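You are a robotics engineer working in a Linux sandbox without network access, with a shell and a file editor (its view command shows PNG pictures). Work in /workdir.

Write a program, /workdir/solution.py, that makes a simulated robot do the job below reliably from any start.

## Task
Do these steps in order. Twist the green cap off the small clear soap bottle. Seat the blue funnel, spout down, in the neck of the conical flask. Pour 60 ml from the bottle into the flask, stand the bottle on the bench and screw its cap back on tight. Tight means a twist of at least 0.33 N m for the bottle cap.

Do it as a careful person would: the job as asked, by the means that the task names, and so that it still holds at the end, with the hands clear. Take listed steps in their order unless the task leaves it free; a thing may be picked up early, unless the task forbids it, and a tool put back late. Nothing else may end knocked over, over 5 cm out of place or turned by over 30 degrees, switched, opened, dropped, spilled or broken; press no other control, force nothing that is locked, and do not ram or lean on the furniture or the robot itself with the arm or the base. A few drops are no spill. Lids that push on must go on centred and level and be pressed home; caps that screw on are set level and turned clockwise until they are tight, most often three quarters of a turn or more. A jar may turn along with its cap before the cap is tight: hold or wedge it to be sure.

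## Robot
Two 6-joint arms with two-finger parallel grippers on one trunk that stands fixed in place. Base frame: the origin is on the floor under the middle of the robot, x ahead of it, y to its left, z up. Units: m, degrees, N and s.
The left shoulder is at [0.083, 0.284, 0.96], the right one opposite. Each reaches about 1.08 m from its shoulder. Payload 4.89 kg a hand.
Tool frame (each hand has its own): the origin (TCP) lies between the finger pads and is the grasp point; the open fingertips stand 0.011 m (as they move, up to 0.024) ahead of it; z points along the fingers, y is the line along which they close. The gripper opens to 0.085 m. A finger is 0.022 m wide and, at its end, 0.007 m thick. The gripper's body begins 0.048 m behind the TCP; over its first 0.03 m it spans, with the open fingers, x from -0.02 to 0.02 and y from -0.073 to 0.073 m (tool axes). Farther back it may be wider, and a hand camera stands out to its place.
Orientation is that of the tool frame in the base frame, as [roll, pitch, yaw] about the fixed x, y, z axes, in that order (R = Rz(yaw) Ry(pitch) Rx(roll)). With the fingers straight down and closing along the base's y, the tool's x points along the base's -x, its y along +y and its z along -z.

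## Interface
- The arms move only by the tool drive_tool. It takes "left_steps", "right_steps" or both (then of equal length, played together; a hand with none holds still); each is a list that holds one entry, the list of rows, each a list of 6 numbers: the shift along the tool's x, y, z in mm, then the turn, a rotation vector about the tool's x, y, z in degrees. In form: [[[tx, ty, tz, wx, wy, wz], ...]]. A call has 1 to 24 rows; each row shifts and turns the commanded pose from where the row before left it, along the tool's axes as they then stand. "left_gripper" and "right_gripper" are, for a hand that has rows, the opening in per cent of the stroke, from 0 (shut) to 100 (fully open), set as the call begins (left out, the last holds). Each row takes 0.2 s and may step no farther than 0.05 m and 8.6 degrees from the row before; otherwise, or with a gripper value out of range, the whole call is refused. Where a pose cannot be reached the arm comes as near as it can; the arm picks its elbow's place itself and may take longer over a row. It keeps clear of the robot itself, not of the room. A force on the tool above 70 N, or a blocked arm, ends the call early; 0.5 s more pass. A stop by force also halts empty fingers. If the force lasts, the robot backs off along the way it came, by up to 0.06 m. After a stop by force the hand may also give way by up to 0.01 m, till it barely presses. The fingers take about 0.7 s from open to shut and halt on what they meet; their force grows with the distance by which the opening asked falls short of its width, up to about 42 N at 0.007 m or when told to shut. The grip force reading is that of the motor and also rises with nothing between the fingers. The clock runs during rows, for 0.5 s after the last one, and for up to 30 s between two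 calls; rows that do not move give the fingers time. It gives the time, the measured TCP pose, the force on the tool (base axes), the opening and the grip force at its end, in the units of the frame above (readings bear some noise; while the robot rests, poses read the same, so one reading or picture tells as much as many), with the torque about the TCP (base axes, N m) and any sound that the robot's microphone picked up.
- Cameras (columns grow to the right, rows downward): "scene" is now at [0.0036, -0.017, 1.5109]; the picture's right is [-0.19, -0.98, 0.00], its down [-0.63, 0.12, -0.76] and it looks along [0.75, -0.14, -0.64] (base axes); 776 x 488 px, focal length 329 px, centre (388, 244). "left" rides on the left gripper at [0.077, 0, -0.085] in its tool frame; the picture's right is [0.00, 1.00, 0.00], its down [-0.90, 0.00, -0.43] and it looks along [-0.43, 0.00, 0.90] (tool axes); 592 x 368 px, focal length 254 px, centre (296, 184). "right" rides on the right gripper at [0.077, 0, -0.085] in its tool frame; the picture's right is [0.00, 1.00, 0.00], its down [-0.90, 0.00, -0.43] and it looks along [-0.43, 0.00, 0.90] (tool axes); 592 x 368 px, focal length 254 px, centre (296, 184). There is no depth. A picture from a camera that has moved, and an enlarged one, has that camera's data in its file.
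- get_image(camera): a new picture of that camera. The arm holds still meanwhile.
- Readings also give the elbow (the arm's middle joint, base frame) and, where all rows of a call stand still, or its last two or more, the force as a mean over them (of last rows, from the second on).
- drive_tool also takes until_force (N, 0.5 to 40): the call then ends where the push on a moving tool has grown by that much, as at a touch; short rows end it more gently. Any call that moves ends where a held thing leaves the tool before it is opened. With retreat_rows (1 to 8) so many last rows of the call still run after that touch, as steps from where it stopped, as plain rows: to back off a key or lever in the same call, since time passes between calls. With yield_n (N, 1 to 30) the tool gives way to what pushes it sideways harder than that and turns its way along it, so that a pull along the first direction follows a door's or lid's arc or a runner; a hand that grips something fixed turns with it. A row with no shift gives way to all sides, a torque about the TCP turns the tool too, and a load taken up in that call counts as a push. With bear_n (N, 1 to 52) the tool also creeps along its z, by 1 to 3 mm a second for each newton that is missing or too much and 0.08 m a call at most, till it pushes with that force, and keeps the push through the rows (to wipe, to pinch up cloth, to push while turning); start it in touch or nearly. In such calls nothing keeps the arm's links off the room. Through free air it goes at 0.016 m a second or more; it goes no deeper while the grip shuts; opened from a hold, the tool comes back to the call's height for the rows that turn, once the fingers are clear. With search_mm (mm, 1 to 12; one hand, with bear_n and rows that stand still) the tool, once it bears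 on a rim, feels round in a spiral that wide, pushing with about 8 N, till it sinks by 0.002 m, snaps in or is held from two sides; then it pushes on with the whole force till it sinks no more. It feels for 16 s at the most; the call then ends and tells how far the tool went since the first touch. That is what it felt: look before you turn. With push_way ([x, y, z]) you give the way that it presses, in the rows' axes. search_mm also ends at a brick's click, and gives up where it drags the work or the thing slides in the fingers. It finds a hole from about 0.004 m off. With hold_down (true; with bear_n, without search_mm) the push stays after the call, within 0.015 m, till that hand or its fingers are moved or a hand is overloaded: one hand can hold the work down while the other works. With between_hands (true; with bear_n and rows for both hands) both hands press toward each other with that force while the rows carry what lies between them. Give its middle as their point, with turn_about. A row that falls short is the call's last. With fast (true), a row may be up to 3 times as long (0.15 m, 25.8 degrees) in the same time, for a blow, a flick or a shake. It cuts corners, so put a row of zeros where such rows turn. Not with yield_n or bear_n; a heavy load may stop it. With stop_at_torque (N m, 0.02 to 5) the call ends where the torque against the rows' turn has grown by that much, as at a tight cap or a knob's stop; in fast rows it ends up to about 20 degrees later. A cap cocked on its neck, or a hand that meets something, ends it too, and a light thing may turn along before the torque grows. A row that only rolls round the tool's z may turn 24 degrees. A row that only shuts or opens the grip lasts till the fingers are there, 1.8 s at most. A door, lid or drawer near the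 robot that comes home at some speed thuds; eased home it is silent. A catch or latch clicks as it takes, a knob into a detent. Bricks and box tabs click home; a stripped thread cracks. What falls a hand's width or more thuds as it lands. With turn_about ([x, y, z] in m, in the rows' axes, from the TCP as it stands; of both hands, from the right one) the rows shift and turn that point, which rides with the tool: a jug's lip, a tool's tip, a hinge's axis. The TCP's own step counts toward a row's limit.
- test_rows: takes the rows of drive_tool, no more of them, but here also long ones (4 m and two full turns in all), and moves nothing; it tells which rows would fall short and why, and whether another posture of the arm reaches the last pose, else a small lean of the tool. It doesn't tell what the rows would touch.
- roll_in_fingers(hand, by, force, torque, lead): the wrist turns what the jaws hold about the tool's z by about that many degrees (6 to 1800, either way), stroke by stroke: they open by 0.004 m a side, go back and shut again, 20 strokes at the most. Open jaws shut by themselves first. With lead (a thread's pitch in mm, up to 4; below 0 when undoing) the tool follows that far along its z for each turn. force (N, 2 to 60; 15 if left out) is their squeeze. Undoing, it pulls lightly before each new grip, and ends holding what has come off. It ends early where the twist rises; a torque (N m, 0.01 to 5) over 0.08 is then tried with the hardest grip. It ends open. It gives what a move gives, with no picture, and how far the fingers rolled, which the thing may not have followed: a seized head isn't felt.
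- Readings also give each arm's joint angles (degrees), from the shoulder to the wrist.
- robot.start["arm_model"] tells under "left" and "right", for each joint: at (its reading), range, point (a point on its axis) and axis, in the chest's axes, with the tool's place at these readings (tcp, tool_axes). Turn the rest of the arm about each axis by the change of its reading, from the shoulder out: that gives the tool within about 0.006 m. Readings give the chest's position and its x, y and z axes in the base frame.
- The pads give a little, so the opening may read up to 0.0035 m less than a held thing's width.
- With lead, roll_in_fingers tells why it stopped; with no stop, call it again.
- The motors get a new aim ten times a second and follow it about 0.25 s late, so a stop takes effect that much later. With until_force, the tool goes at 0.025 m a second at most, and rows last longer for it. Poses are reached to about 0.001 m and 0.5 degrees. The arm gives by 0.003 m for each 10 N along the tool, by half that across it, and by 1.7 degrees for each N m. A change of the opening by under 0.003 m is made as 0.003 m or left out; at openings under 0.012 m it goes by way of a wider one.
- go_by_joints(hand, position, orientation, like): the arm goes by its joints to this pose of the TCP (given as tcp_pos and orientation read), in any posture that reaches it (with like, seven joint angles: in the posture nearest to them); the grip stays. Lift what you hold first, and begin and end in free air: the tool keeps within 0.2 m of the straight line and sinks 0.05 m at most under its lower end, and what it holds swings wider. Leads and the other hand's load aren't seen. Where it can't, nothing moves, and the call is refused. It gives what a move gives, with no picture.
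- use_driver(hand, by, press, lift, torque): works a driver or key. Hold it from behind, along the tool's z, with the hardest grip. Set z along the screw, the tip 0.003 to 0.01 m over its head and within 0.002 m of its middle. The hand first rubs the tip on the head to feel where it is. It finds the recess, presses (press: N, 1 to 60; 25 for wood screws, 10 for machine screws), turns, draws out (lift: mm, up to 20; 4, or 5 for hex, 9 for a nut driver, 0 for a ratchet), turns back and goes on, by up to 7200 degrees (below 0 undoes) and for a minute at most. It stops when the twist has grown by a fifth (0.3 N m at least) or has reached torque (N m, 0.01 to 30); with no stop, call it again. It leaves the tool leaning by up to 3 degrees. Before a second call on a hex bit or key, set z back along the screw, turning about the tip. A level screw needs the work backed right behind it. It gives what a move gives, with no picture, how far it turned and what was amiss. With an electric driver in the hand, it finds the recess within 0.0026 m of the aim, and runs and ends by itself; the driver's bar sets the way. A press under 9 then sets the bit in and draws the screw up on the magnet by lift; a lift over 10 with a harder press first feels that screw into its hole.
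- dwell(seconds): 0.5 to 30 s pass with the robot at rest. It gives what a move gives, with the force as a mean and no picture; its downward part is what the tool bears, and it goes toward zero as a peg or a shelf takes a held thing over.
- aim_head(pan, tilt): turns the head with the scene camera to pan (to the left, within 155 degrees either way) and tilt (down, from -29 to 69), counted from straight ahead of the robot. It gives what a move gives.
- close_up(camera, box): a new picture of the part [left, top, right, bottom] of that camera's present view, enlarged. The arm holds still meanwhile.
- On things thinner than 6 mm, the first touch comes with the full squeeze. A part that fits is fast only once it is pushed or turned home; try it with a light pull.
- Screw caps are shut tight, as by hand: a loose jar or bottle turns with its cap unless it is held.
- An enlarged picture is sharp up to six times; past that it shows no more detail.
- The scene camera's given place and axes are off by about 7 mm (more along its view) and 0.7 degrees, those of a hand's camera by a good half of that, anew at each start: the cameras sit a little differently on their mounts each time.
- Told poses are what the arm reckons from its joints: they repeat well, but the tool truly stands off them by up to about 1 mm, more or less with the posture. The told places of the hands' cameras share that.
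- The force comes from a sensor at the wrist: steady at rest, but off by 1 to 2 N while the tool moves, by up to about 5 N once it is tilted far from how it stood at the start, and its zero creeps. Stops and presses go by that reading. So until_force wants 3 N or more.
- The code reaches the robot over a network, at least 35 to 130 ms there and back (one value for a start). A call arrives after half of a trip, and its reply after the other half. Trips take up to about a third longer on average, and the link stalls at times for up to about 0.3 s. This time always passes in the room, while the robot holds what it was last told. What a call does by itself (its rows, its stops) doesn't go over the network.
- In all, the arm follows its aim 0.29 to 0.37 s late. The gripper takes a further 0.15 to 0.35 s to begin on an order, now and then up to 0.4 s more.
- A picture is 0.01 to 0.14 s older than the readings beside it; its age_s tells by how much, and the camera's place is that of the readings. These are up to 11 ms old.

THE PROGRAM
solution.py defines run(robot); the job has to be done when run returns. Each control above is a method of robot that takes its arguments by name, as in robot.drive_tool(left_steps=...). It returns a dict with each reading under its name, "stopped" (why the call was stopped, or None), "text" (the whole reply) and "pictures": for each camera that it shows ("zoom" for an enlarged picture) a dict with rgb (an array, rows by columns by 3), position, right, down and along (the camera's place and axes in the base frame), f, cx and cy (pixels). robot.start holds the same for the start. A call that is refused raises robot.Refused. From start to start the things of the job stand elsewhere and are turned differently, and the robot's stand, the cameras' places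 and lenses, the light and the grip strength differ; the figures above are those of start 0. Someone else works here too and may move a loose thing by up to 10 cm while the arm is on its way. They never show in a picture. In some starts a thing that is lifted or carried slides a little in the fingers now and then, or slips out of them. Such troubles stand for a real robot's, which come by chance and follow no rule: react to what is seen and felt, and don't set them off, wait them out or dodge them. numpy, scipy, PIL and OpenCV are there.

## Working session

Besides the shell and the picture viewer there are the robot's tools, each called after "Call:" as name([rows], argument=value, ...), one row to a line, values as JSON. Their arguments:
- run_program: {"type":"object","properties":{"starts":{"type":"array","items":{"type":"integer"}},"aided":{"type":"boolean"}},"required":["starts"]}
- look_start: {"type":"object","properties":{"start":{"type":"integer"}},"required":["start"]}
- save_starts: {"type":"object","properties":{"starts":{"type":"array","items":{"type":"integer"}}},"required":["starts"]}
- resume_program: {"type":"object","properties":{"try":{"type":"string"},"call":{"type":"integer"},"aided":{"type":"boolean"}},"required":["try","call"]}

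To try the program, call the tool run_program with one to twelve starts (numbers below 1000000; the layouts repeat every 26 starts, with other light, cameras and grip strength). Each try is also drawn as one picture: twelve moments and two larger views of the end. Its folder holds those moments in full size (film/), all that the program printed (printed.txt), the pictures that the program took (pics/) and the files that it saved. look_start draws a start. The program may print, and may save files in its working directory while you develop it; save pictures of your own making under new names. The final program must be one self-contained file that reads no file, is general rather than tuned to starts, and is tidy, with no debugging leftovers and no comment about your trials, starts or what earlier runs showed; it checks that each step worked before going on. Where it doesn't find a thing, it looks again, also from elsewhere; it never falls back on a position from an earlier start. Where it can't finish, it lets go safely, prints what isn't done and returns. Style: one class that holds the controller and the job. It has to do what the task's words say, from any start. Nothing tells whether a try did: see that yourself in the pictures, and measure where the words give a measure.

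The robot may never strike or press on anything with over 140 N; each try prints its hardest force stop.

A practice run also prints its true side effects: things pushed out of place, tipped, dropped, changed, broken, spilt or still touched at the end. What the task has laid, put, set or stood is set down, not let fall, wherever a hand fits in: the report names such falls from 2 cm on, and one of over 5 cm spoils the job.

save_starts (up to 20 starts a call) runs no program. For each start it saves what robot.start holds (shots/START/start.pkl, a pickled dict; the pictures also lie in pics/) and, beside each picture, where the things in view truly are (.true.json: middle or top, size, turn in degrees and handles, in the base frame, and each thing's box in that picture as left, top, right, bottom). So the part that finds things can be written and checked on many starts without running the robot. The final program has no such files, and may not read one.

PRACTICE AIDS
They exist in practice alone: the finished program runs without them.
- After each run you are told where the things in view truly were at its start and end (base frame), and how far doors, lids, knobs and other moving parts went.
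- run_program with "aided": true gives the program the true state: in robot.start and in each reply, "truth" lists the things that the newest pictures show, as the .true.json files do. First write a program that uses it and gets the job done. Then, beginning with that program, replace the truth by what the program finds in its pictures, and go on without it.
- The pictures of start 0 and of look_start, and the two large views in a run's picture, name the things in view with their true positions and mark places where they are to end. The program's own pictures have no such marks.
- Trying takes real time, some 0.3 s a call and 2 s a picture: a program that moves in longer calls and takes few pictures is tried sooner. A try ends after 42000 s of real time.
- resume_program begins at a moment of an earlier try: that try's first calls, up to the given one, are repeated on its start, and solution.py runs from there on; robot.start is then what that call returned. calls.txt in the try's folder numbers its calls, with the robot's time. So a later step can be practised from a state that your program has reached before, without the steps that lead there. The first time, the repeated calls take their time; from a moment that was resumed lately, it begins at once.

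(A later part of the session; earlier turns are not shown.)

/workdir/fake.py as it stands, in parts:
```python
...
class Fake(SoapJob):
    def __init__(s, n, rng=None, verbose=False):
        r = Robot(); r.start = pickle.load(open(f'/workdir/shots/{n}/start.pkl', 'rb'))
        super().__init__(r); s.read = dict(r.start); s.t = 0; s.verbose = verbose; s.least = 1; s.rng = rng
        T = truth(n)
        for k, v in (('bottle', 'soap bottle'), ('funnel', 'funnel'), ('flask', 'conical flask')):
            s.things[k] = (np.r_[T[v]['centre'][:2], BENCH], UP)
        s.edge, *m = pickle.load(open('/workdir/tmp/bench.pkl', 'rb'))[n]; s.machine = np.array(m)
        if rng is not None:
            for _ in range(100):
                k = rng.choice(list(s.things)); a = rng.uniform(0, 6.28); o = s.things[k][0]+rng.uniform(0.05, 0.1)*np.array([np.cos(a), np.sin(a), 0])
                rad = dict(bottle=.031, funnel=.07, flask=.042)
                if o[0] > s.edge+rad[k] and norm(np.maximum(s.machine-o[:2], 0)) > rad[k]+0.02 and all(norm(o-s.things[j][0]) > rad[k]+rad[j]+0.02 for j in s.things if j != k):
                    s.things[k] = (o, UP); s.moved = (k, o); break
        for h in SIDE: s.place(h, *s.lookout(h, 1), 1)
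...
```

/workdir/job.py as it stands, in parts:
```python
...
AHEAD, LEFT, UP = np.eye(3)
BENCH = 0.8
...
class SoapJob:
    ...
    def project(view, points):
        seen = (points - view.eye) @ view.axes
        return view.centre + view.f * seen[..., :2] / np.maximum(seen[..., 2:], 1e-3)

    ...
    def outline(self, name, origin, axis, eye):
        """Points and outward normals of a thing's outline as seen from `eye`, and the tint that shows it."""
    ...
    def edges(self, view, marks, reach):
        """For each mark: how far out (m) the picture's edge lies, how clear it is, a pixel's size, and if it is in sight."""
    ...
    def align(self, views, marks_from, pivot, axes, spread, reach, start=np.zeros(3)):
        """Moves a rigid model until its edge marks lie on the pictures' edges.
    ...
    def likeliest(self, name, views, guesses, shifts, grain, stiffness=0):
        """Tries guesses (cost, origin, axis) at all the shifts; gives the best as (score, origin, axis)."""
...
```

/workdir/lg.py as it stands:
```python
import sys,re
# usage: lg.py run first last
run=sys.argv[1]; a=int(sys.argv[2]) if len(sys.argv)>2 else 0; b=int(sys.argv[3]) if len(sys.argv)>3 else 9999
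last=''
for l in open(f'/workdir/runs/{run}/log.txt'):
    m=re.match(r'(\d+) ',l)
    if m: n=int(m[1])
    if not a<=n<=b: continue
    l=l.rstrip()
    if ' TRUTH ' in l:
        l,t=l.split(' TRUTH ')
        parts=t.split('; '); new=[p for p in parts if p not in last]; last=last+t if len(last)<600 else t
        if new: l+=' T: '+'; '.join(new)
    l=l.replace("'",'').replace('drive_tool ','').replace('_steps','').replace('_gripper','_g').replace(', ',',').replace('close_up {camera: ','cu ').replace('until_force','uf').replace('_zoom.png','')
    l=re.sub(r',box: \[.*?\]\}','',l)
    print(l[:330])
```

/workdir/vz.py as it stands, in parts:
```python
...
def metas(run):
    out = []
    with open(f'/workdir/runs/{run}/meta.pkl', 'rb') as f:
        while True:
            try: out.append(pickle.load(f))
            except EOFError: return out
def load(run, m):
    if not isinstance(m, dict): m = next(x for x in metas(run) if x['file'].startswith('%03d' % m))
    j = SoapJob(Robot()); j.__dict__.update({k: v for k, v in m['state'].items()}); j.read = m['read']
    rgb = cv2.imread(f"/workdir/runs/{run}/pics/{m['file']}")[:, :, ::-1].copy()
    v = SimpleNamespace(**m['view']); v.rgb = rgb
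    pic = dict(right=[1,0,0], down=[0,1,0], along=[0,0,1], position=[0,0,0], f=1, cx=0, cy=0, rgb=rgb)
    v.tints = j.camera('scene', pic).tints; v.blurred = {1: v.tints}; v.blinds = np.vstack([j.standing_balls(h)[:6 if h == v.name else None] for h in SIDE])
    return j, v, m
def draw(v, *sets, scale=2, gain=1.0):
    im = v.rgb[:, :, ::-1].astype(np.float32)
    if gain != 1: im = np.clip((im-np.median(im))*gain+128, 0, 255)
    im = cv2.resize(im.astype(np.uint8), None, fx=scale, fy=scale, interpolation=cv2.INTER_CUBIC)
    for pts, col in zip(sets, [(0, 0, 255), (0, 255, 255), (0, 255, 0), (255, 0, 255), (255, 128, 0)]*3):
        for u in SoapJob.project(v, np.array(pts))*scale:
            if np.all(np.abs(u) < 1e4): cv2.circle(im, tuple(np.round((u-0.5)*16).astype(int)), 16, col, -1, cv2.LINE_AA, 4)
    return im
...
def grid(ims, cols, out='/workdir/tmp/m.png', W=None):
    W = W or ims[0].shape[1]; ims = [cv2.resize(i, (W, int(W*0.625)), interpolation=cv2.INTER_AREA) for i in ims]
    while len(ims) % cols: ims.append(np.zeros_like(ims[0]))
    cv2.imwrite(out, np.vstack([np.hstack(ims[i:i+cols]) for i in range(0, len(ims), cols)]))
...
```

```bash
cd /workdir; cat > t.py <<'E'
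from vz import *
ims=[]
for run,ns in (('020_start8',(138,141,142,158)),('020_start17',(128,140,145,146,158)),('020_start24',(15,))):
    ms=metas(run)
    for n in ns:
        m=next(x for x in ms if x['n']==n)
        j,v,m=load(run,m)
        o=np.r_[m['truth']['conical flask']['centre'][:2],BENCH]
        im=draw(v,j.outline('flask',o,UP,v.eye)[0],scale=1); cv2.putText(im,f'{run} {n} {v.name}',(5,15),0,0.5,(0,0,255)); ims.append(im)
grid(ims,3,W=600)
E
python t.py
```

```text
(no output)
```

View /workdir/tmp/m.png

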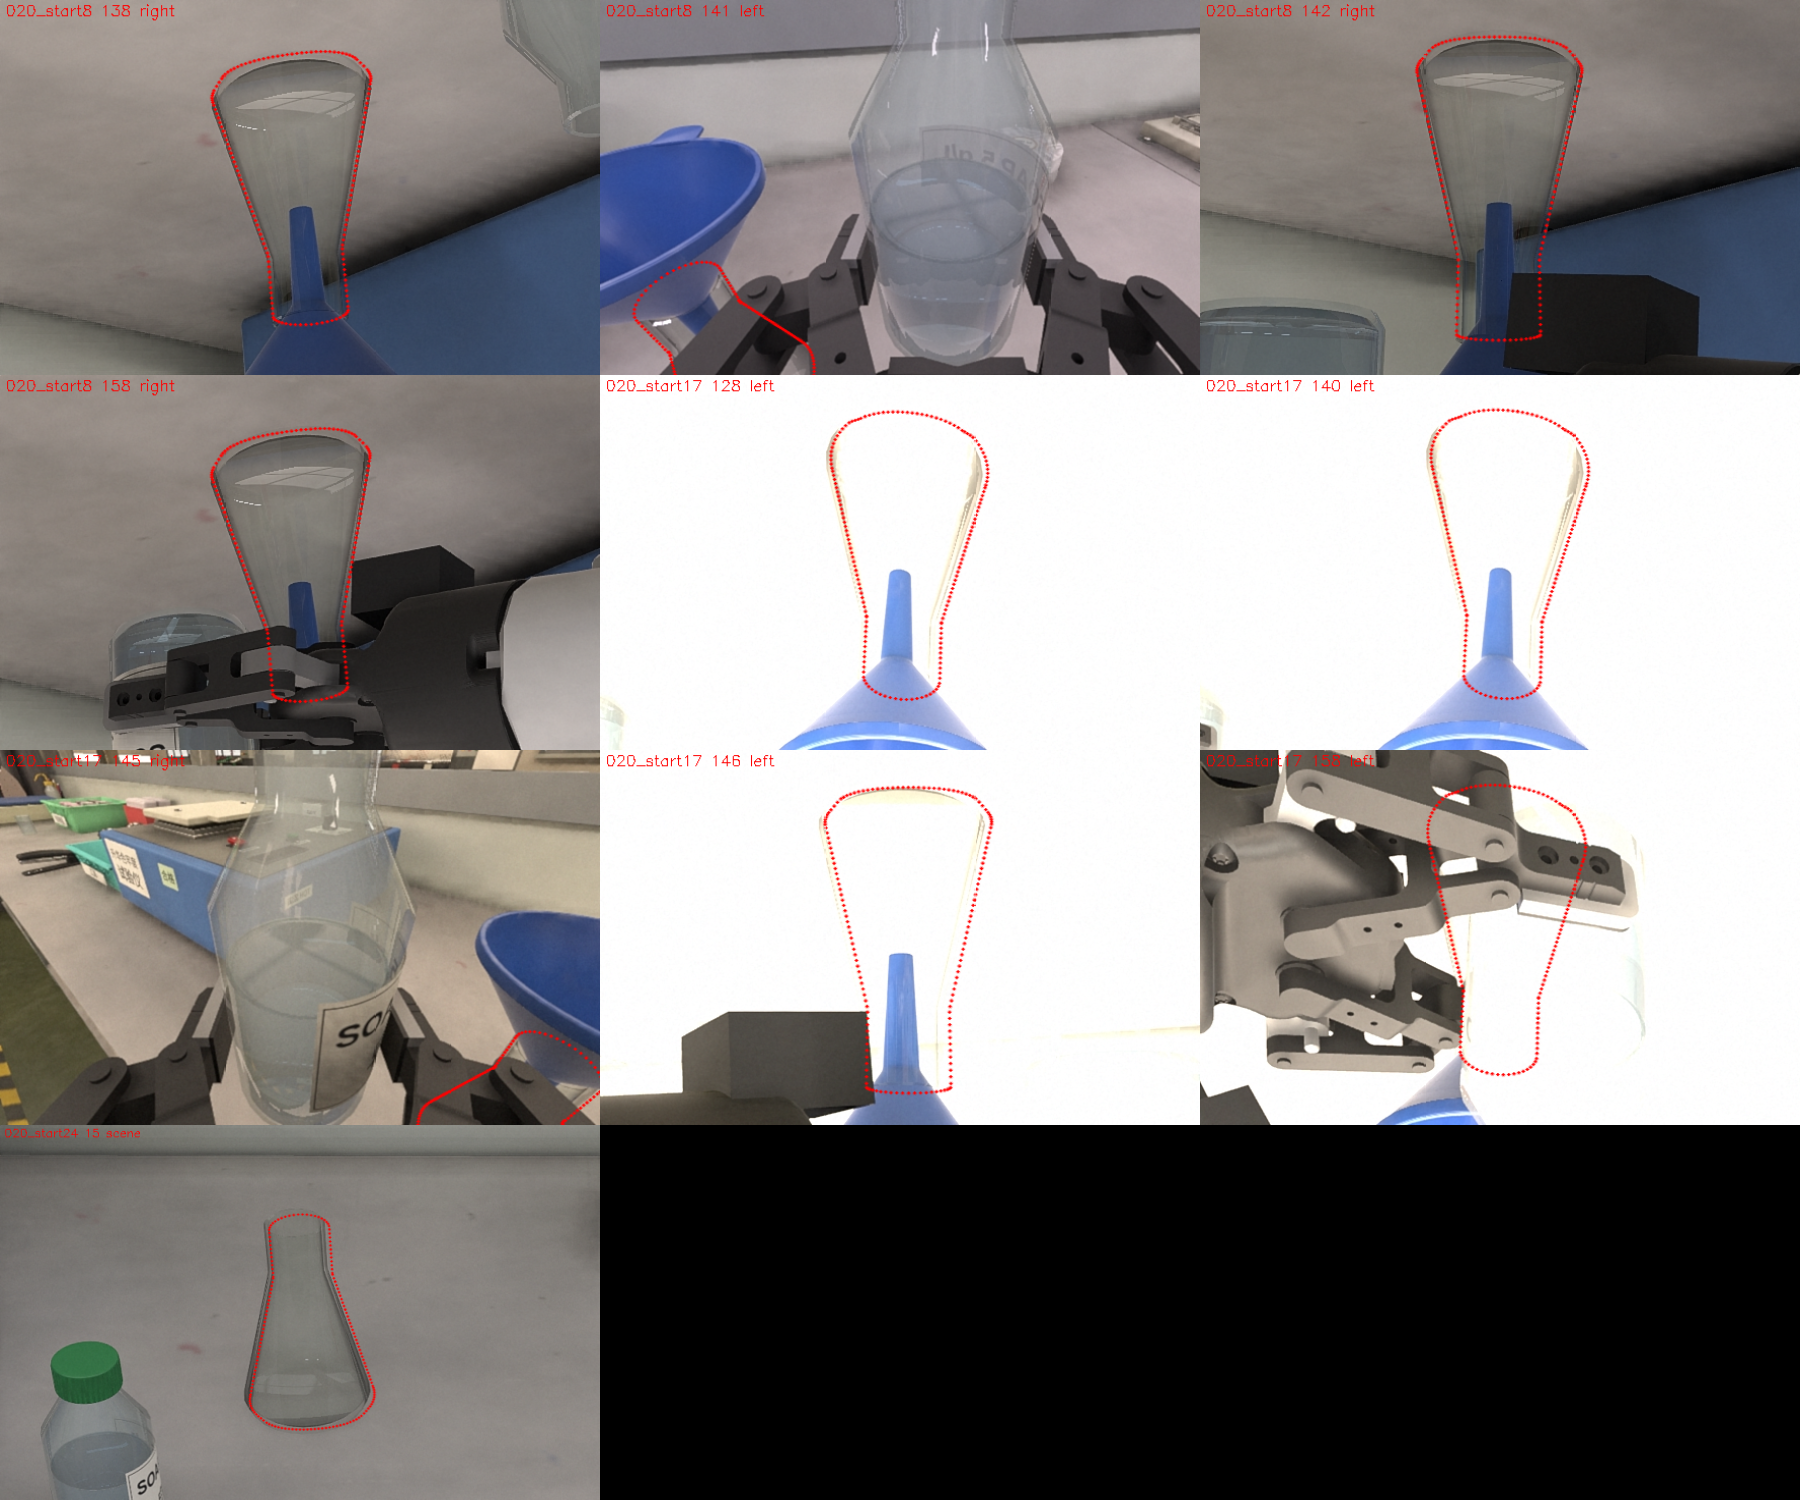

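```bash
cd /workdir; cat > t.py <<'E'
from vz import *
ims=[]
ms=metas('020_start17')
sel=[m for m in ms if m['view']['name']=='left']
print(len(sel))
for m in sel[::max(1,len(sel)//16)][:16]:
    im=cv2.imread(f"runs/020_start17/pics/{m['file']}"); cv2.putText(im,f"{m['n']} {m['caller'][-2:]}",(5,15),0,0.5,(0,0,255)); ims.append(im)
grid(ims,4,W=450)
for run in sorted(glob.glob('runs/020*'))+sorted(glob.glob('runs/019*')):
    ms=metas(run[5:]); out=[]
    for c in ('left','right','scene'):
        v=[np.median(cv2.imread(f"{run}/pics/{m['file']}")) for m in ms if m['view']['name']==c and 'confirm' in m['caller']][:25]
        out.append(np.percentile(v,[10,50,90]).round())
    print(run,*out)
E
python t.py
```

```text
132
runs/020_start0 [145. 154. 171.] [ 96. 140. 169.] [150. 164. 188.]
runs/020_start11 [119. 149. 160.] [117. 148. 186.] [149. 159. 172.]
runs/020_start15 [136. 161. 180.] [113. 141. 176.] [144. 153. 166.]
runs/020_start17 [252. 255. 255.] [135. 154. 167.] [119. 166. 168.]
runs/020_start19 [112. 149. 163.] [117. 147. 160.] [164. 168. 170.]
runs/020_start24 [154. 163. 170.] [138. 156. 166.] [118. 137. 139.]
runs/020_start4 [136. 168. 182.] [172. 192. 220.] [162. 164. 171.]
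runs/020_start5 [116. 129. 147.] [126. 145. 170.] [180. 192. 192.]
runs/020_start6 [145. 166. 175.] [132. 140. 160.] [145. 163. 169.]
runs/020_start7 [ 95. 151. 172.] [119. 144. 162.] [150. 164. 174.]
runs/020_start8 [142. 164. 180.] [101. 121. 154.] [129. 138. 147.]
runs/020_start9 [144. 164. 178.] [113. 149. 164.] [185. 191. 198.]
runs/019_start1 [121. 147. 156.] [122. 140. 146.] [140. 154. 163.]
runs/019_start15 [134. 160. 171.] [125. 136. 160.] [146. 159. 166.]
runs/019_start2 [129. 157. 180.] [ 78. 106. 121.] [139. 157. 161.]
runs/019_start3 [104. 146. 169.] [154. 160. 168.] [166. 168. 169.]
```

View /workdir/tmp/m.png

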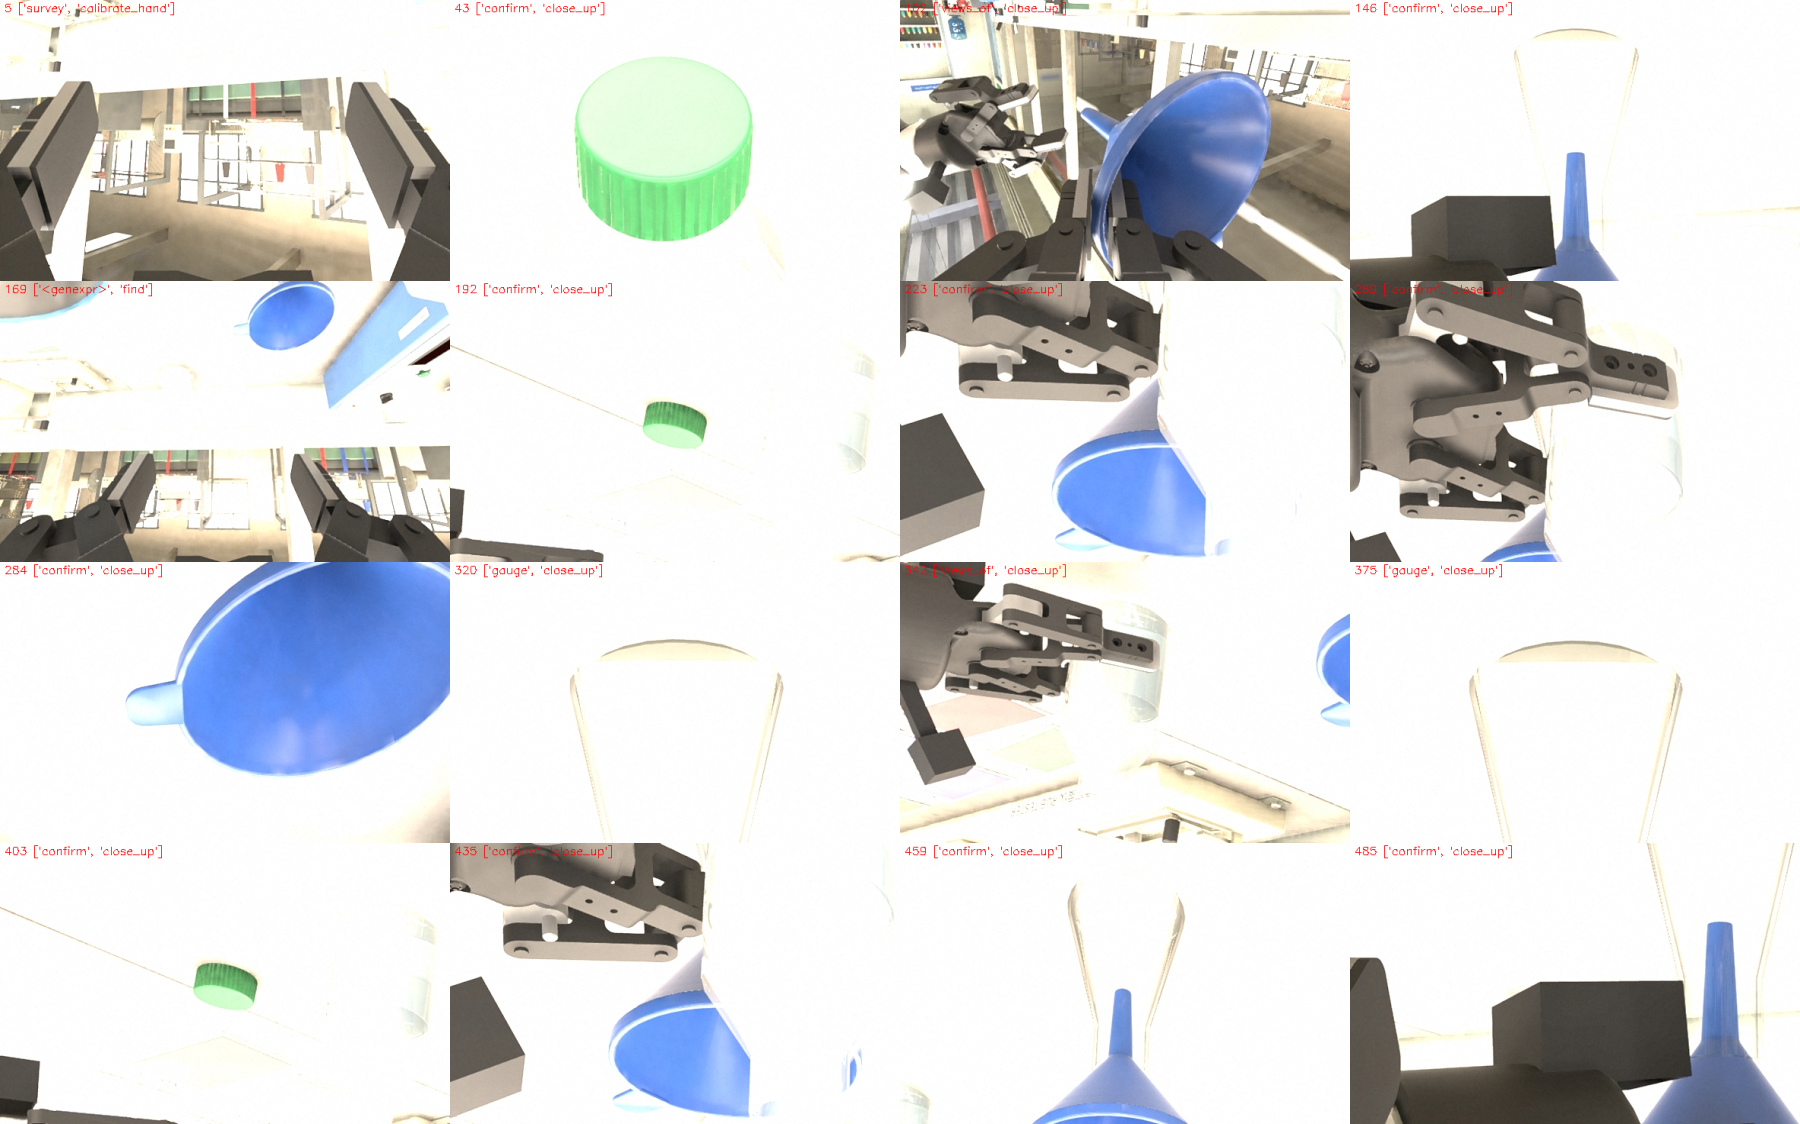

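```bash
cd /workdir; cat > t.py <<'E'
from vz import *
ims=[]
for n in range(30):
    s=pickle.load(open(f'shots/{n}/start.pkl','rb'))
    for c in ('left','right'):
        rgb=s['pictures'][c]['rgb']; im=rgb[:,:,::-1].copy(); cv2.putText(im,f"{n} {c} {rgb.mean():.0f} {(rgb.min(2)>250).mean():.2f}",(5,40),0,1.3,(0,0,255),3); ims.append(im)
grid(ims,8,W=230)
E
python t.py
```

```text
(no output)
```

View /workdir/tmp/m.png

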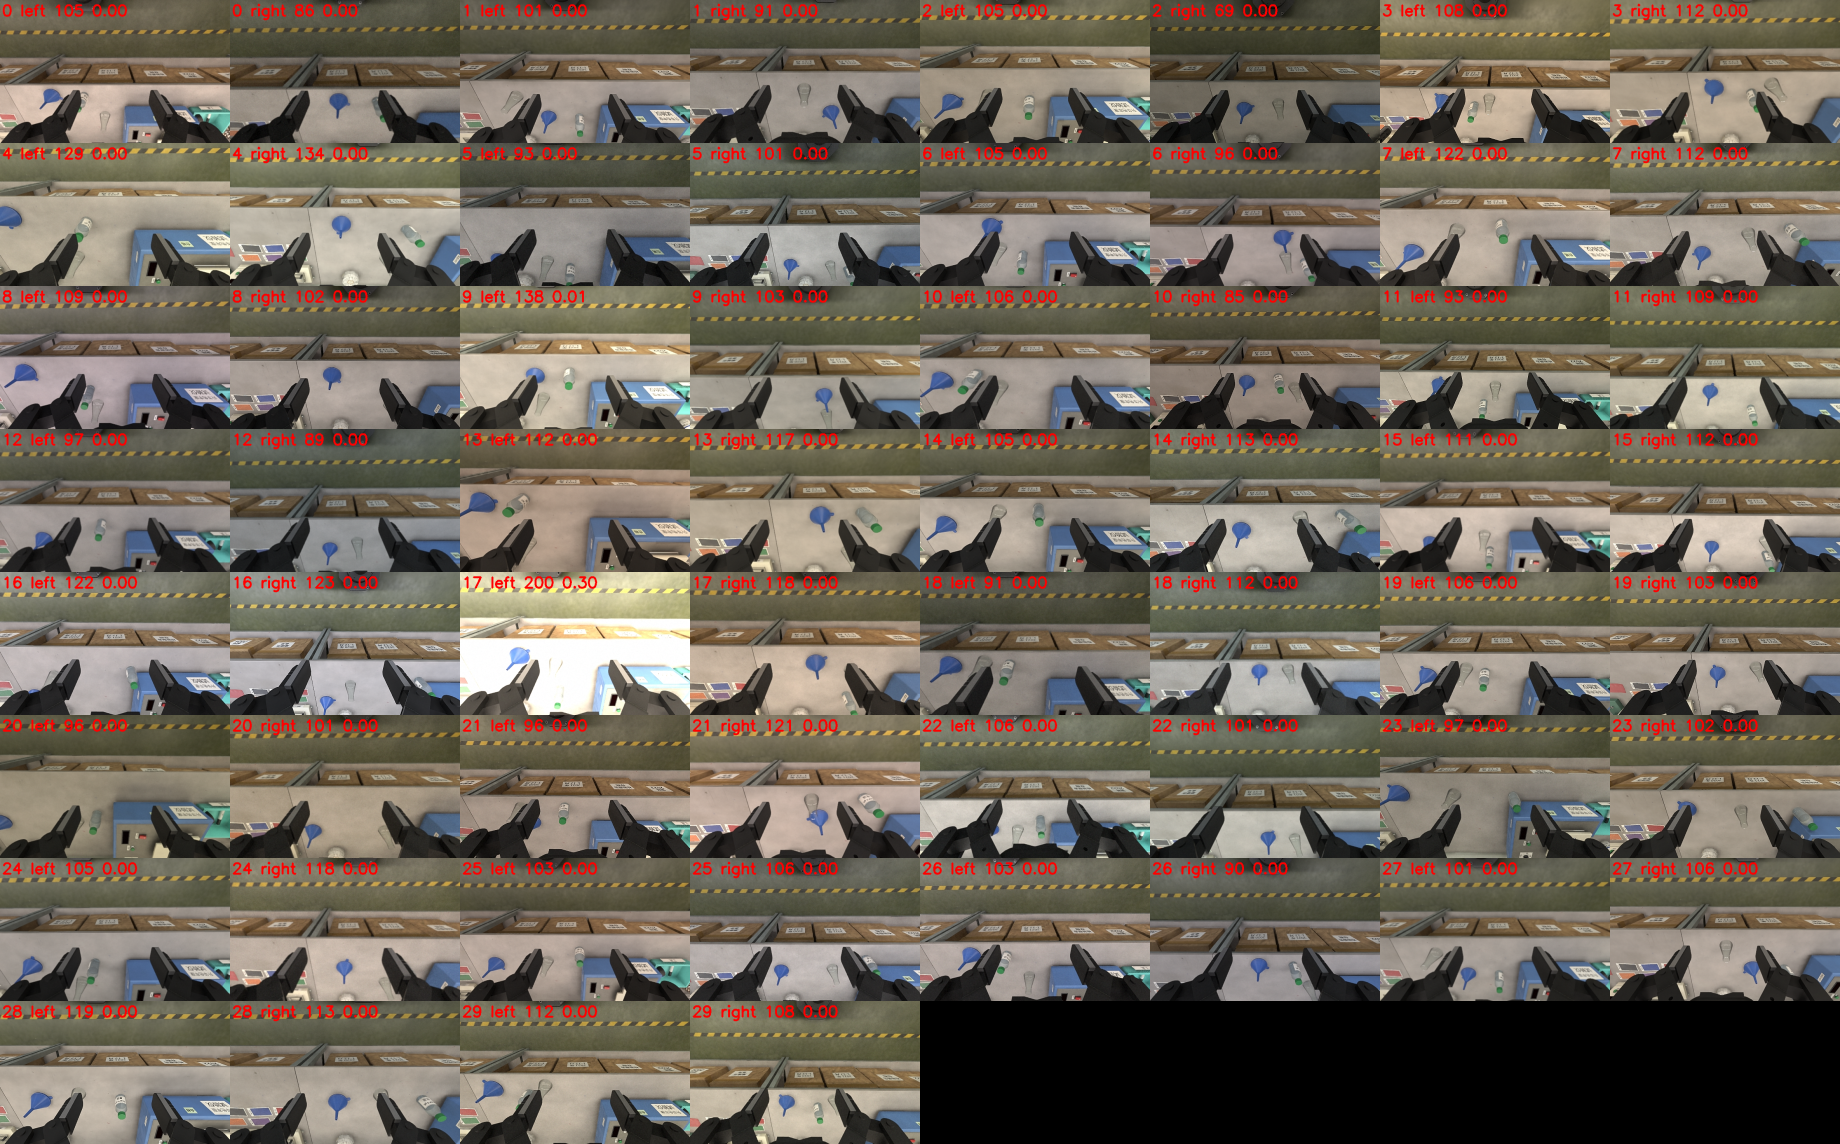

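Call:
save_starts(starts=[43,69,95,121,100,101,102,103,104,105,106,107,108,109,110,111,112,113,114,115])

```text
shots/43: start.pkl, pics/000_scene.true.json, pics/000_right.true.json, pics/000_left.true.json
shots/69: start.pkl, pics/000_scene.true.json, pics/000_right.true.json, pics/000_left.true.json
shots/95: start.pkl, pics/000_scene.true.json, pics/000_right.true.json, pics/000_left.true.json
shots/121: start.pkl, pics/000_scene.true.json, pics/000_right.true.json, pics/000_left.true.json
shots/100: start.pkl, pics/000_scene.true.json, pics/000_right.true.json, pics/000_left.true.json
shots/101: start.pkl, pics/000_scene.true.json, pics/000_right.true.json, pics/000_left.true.json
shots/102: start.pkl, pics/000_scene.true.json, pics/000_right.true.json, pics/000_left.true.json
shots/103: start.pkl, pics/000_scene.true.json, pics/000_right.true.json, pics/000_left.true.json
shots/104: start.pkl, pics/000_scene.true.json, pics/000_right.true.json, pics/000_left.true.json
shots/105: start.pkl, pics/000_scene.true.json, pics/000_right.true.json, pics/000_left.true.json
shots/106: start.pkl, pics/000_scene.true.json, pics/000_right.true.json, pics/000_left.true.json
shots/107: start.pkl, pics/000_scene.true.json, pics/000_right.true.json, pics/000_left.true.json
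shots/108: start.pkl, pics/000_scene.true.json, pics/000_right.true.json, pics/000_left.true.json
shots/109: start.pkl, pics/000_scene.true.json, pics/000_right.true.json, pics/000_left.true.json
shots/110: start.pkl, pics/000_scene.true.json, pics/000_right.true.json, pics/000_left.true.json
shots/111: start.pkl, pics/000_scene.true.json, pics/000_right.true.json, pics/000_left.true.json
shots/112: start.pkl, pics/000_scene.true.json, pics/000_right.true.json, pics/000_left.true.json
shots/113: start.pkl, pics/000_scene.true.json, pics/000_right.true.json, pics/000_left.true.json
shots/114: start.pkl, pics/000_scene.true.json, pics/000_right.true.json, pics/000_left.true.json
shots/115: start.pkl, pics/000_scene.true.json, pics/000_right.true.json, pics/000_left.true.json
```

Call:
save_starts(starts=[116,117,118,119,120,122,123,124,125,126,127,128,129,130,131,132,133,134,135,136])

```text
shots/116: start.pkl, pics/000_scene.true.json, pics/000_right.true.json, pics/000_left.true.json
shots/117: start.pkl, pics/000_scene.true.json, pics/000_right.true.json, pics/000_left.true.json
shots/118: start.pkl, pics/000_scene.true.json, pics/000_right.true.json, pics/000_left.true.json
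shots/119: start.pkl, pics/000_scene.true.json, pics/000_right.true.json, pics/000_left.true.json
shots/120: start.pkl, pics/000_scene.true.json, pics/000_right.true.json, pics/000_left.true.json
shots/122: start.pkl, pics/000_scene.true.json, pics/000_right.true.json, pics/000_left.true.json
shots/123: start.pkl, pics/000_scene.true.json, pics/000_right.true.json, pics/000_left.true.json
shots/124: start.pkl, pics/000_scene.true.json, pics/000_right.true.json, pics/000_left.true.json
shots/125: start.pkl, pics/000_scene.true.json, pics/000_right.true.json, pics/000_left.true.json
shots/126: start.pkl, pics/000_scene.true.json, pics/000_right.true.json, pics/000_left.true.json
shots/127: start.pkl, pics/000_scene.true.json, pics/000_right.true.json, pics/000_left.true.json
shots/128: start.pkl, pics/000_scene.true.json, pics/000_right.true.json, pics/000_left.true.json
shots/129: start.pkl, pics/000_scene.true.json, pics/000_right.true.json, pics/000_left.true.json
shots/130: start.pkl, pics/000_scene.true.json, pics/000_right.true.json, pics/000_left.true.json
shots/131: start.pkl, pics/000_scene.true.json, pics/000_right.true.json, pics/000_left.true.json
shots/132: start.pkl, pics/000_scene.true.json, pics/000_right.true.json, pics/000_left.true.json
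shots/133: start.pkl, pics/000_scene.true.json, pics/000_right.true.json, pics/000_left.true.json
shots/134: start.pkl, pics/000_scene.true.json, pics/000_right.true.json, pics/000_left.true.json
shots/135: start.pkl, pics/000_scene.true.json, pics/000_right.true.json, pics/000_left.true.json
shots/136: start.pkl, pics/000_scene.true.json, pics/000_right.true.json, pics/000_left.true.json
```

Call:
save_starts(starts=[137,138,139,140,141,142,143,144,145,146,147,148,149,150,151,152,153,154,155,156])

```text
shots/137: start.pkl, pics/000_scene.true.json, pics/000_right.true.json, pics/000_left.true.json
shots/138: start.pkl, pics/000_scene.true.json, pics/000_right.true.json, pics/000_left.true.json
shots/139: start.pkl, pics/000_scene.true.json, pics/000_right.true.json, pics/000_left.true.json
shots/140: start.pkl, pics/000_scene.true.json, pics/000_right.true.json, pics/000_left.true.json
shots/141: start.pkl, pics/000_scene.true.json, pics/000_right.true.json, pics/000_left.true.json
shots/142: start.pkl, pics/000_scene.true.json, pics/000_right.true.json, pics/000_left.true.json
shots/143: start.pkl, pics/000_scene.true.json, pics/000_right.true.json, pics/000_left.true.json
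shots/144: start.pkl, pics/000_scene.true.json, pics/000_right.true.json, pics/000_left.true.json
shots/145: start.pkl, pics/000_scene.true.json, pics/000_right.true.json, pics/000_left.true.json
shots/146: start.pkl, pics/000_scene.true.json, pics/000_right.true.json, pics/000_left.true.json
shots/147: start.pkl, pics/000_scene.true.json, pics/000_right.true.json, pics/000_left.true.json
shots/148: start.pkl, pics/000_scene.true.json, pics/000_right.true.json, pics/000_left.true.json
shots/149: start.pkl, pics/000_scene.true.json, pics/000_right.true.json, pics/000_left.true.json
shots/150: start.pkl, pics/000_scene.true.json, pics/000_right.true.json, pics/000_left.true.json
shots/151: start.pkl, pics/000_scene.true.json, pics/000_right.true.json, pics/000_left.true.json
shots/152: start.pkl, pics/000_scene.true.json, pics/000_right.true.json, pics/000_left.true.json
shots/153: start.pkl, pics/000_scene.true.json, pics/000_right.true.json, pics/000_left.true.json
shots/154: start.pkl, pics/000_scene.true.json, pics/000_right.true.json, pics/000_left.true.json
shots/155: start.pkl, pics/000_scene.true.json, pics/000_right.true.json, pics/000_left.true.json
shots/156: start.pkl, pics/000_scene.true.json, pics/000_right.true.json, pics/000_left.true.json
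```

```bash
cd /workdir; cat > t.py <<'E'
from vz import *
rows=[]
for n in sorted(map(int,os.listdir('shots'))):
    s=pickle.load(open(f'shots/{n}/start.pkl','rb'))
    for c in ('left','right','scene'):
        rgb=s['pictures'][c]['rgb']; g=rgb.mean(2).astype(np.float32)
        hp=g-cv2.GaussianBlur(g,(0,0),1)
        rows.append((n,c,g.mean(),np.percentile(g,90),(rgb.min(2)>250).mean(),np.median(abs(hp)),np.percentile(abs(hp),99)/g.mean()*100, np.log(rgb[...,0].mean()/rgb[...,2].mean())))
for c in (('left','right'),('scene',)):
    r=[x for x in rows if x[1] in c]
    for k,nm in ((2,'mean'),(3,'p90'),(4,'sat'),(5,'noise'),(6,'sharp'),(7,'cast')):
        r.sort(key=lambda x:x[k]); f=lambda x:f'{x[0]}{x[1][0]}:{x[k]:.2f}'
        print(c[0],nm,[f(x) for x in r[:4]],f(r[len(r)//2]),[f(x) for x in r[-5:]])
E
python t.py
```

```text
left mean ['2r:69.45', '115l:81.99', '69l:82.33', '10r:84.53'] 0l:105.44 ['9l:137.91', '69r:138.24', '140r:142.10', '108l:143.32', '17l:199.58']
left p90 ['2r:109.00', '106l:123.00', '69l:125.33', '115l:129.00'] 124l:166.00 ['128r:208.67', '140r:208.67', '69r:210.33', '108l:222.67', '17l:255.00']
left sat ['2r:0.00', '106l:0.00', '69l:0.00', '115l:0.00'] 154l:0.00 ['108l:0.00', '52l:0.01', '117l:0.01', '9l:0.01', '17l:0.30']
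left noise ['147r:0.44', '3r:0.48', '102l:0.49', '13r:0.49'] 108r:0.83 ['116r:1.46', '144l:1.46', '122r:1.47', '137l:1.48', '125l:1.48']
left sharp ['140r:8.71', '108r:9.09', '24r:9.25', '146l:9.93'] 26r:21.04 ['120l:45.00', '21l:45.04', '10r:47.09', '145l:49.55', '11l:50.11']
left cast ['137l:-0.02', '137r:0.05', '12r:0.05', '135r:0.06'] 156r:0.17 ['126r:0.31', '146r:0.31', '3l:0.32', '145r:0.33', '78r:0.33']
scene mean ['24s:88.43', '144s:93.88', '28s:99.23', '141s:99.47'] 104s:114.51 ['126s:140.18', '52s:143.92', '69s:147.24', '9s:159.11', '125s:162.37']
scene p90 ['24s:139.00', '144s:145.33', '28s:152.33', '131s:155.00'] 3s:182.67 ['126s:224.33', '52s:226.67', '69s:231.67', '125s:240.00', '9s:249.00']
scene sat ['24s:0.00', '144s:0.00', '28s:0.00', '8s:0.00'] 122s:0.00 ['12s:0.04', '125s:0.05', '27s:0.05', '52s:0.06', '9s:0.07']
scene noise ['122s:0.63', '110s:0.65', '23s:0.66', '107s:0.68'] 104s:1.17 ['1s:1.66', '152s:1.68', '127s:1.70', '143s:1.76', '130s:1.89']
scene sharp ['7s:21.63', '134s:21.75', '144s:22.98', '125s:23.33'] 141s:35.50 ['19s:56.87', '11s:57.23', '136s:57.49', '18s:61.46', '22s:66.88']
scene cast ['144s:-0.13', '124s:-0.08', '129s:-0.02', '110s:-0.02'] 147s:0.13 ['20s:0.25', '11s:0.25', '142s:0.27', '78s:0.29', '130s:0.41']
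```

```bash
cd /workdir; cat > t.py <<'E'
from vz import *
ims=[]
for run,ns in (('020_start8',(138,142)),('020_start24',(15,)),('020_start0',(15,)),('020_start17',(141,)),('020_start8',(126,))):
    ms=metas(run)
    for n in ns:
        m=next(x for x in ms if x['n']==n)
        j,v,m=load(run,m)
        o=np.r_[m['truth']['conical flask']['centre'][:2],BENCH]
        st=j.likeliest('flask',[v],[(0,o,UP)],j.grid(8,8,1)*0.0015,0.0015)[1]-o
        sh,_,(share,)=j.align([v],lambda e:j.outline('flask',o,UP,e),o,np.eye(3),[0.02,0.02,0.001,0,0,0],0.003,st)
        mk=j.outline('flask',o+sh,UP,v.eye); miss,clear,px,seen=j.edges(v,mk,0.0003)
        ok=abs(miss)<np.maximum(1.3*px,0.0006)
        c=j.project(v,o+0.065*UP); 
        im=draw(v,mk[0][~ok],mk[0][ok&(clear<0.5)],mk[0][ok&(clear>=0.5)],scale=2,gain=2.5)
        x0=int(max(0,c[0]*2-300)); im=im[:, x0:x0+600]; im=cv2.resize(im,(600,int(600*im.shape[0]/im.shape[1])))[:740]; im=cv2.copyMakeBorder(im,0,740-im.shape[0],0,0,0)
        cv2.putText(im,f'{run} {n} {v.name} {share:.2f} {(sh*1000).round(1)}',(5,15),0,0.5,(0,0,255)); ims.append(im)
cv2.imwrite('tmp/m.png',np.vstack([np.hstack(ims[:3]),np.hstack(ims[3:6])]))
E
python t.py; python lg.py 020_start0 8 20 | grep confirm
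```

```text
9    # confirm scene funnel [ 0.8264 -0.0981  0.8   ] 0.56 0.0002
10    # confirm right funnel [ 0.8122 -0.1009  0.8   ] 0.86 -0.0015
12    # confirm scene cap [0.8248 0.1357 0.9228] 0.65 0.0002
13    # confirm left cap [0.8126 0.1264 0.9228] 1.0 0.0013
15    # confirm scene flask [1.0172 0.2774 0.8   ] 0.5 0.0
16    # confirm scene flask [ 1.2032 -0.4732  0.8   ] 0.28 -0.0001
```

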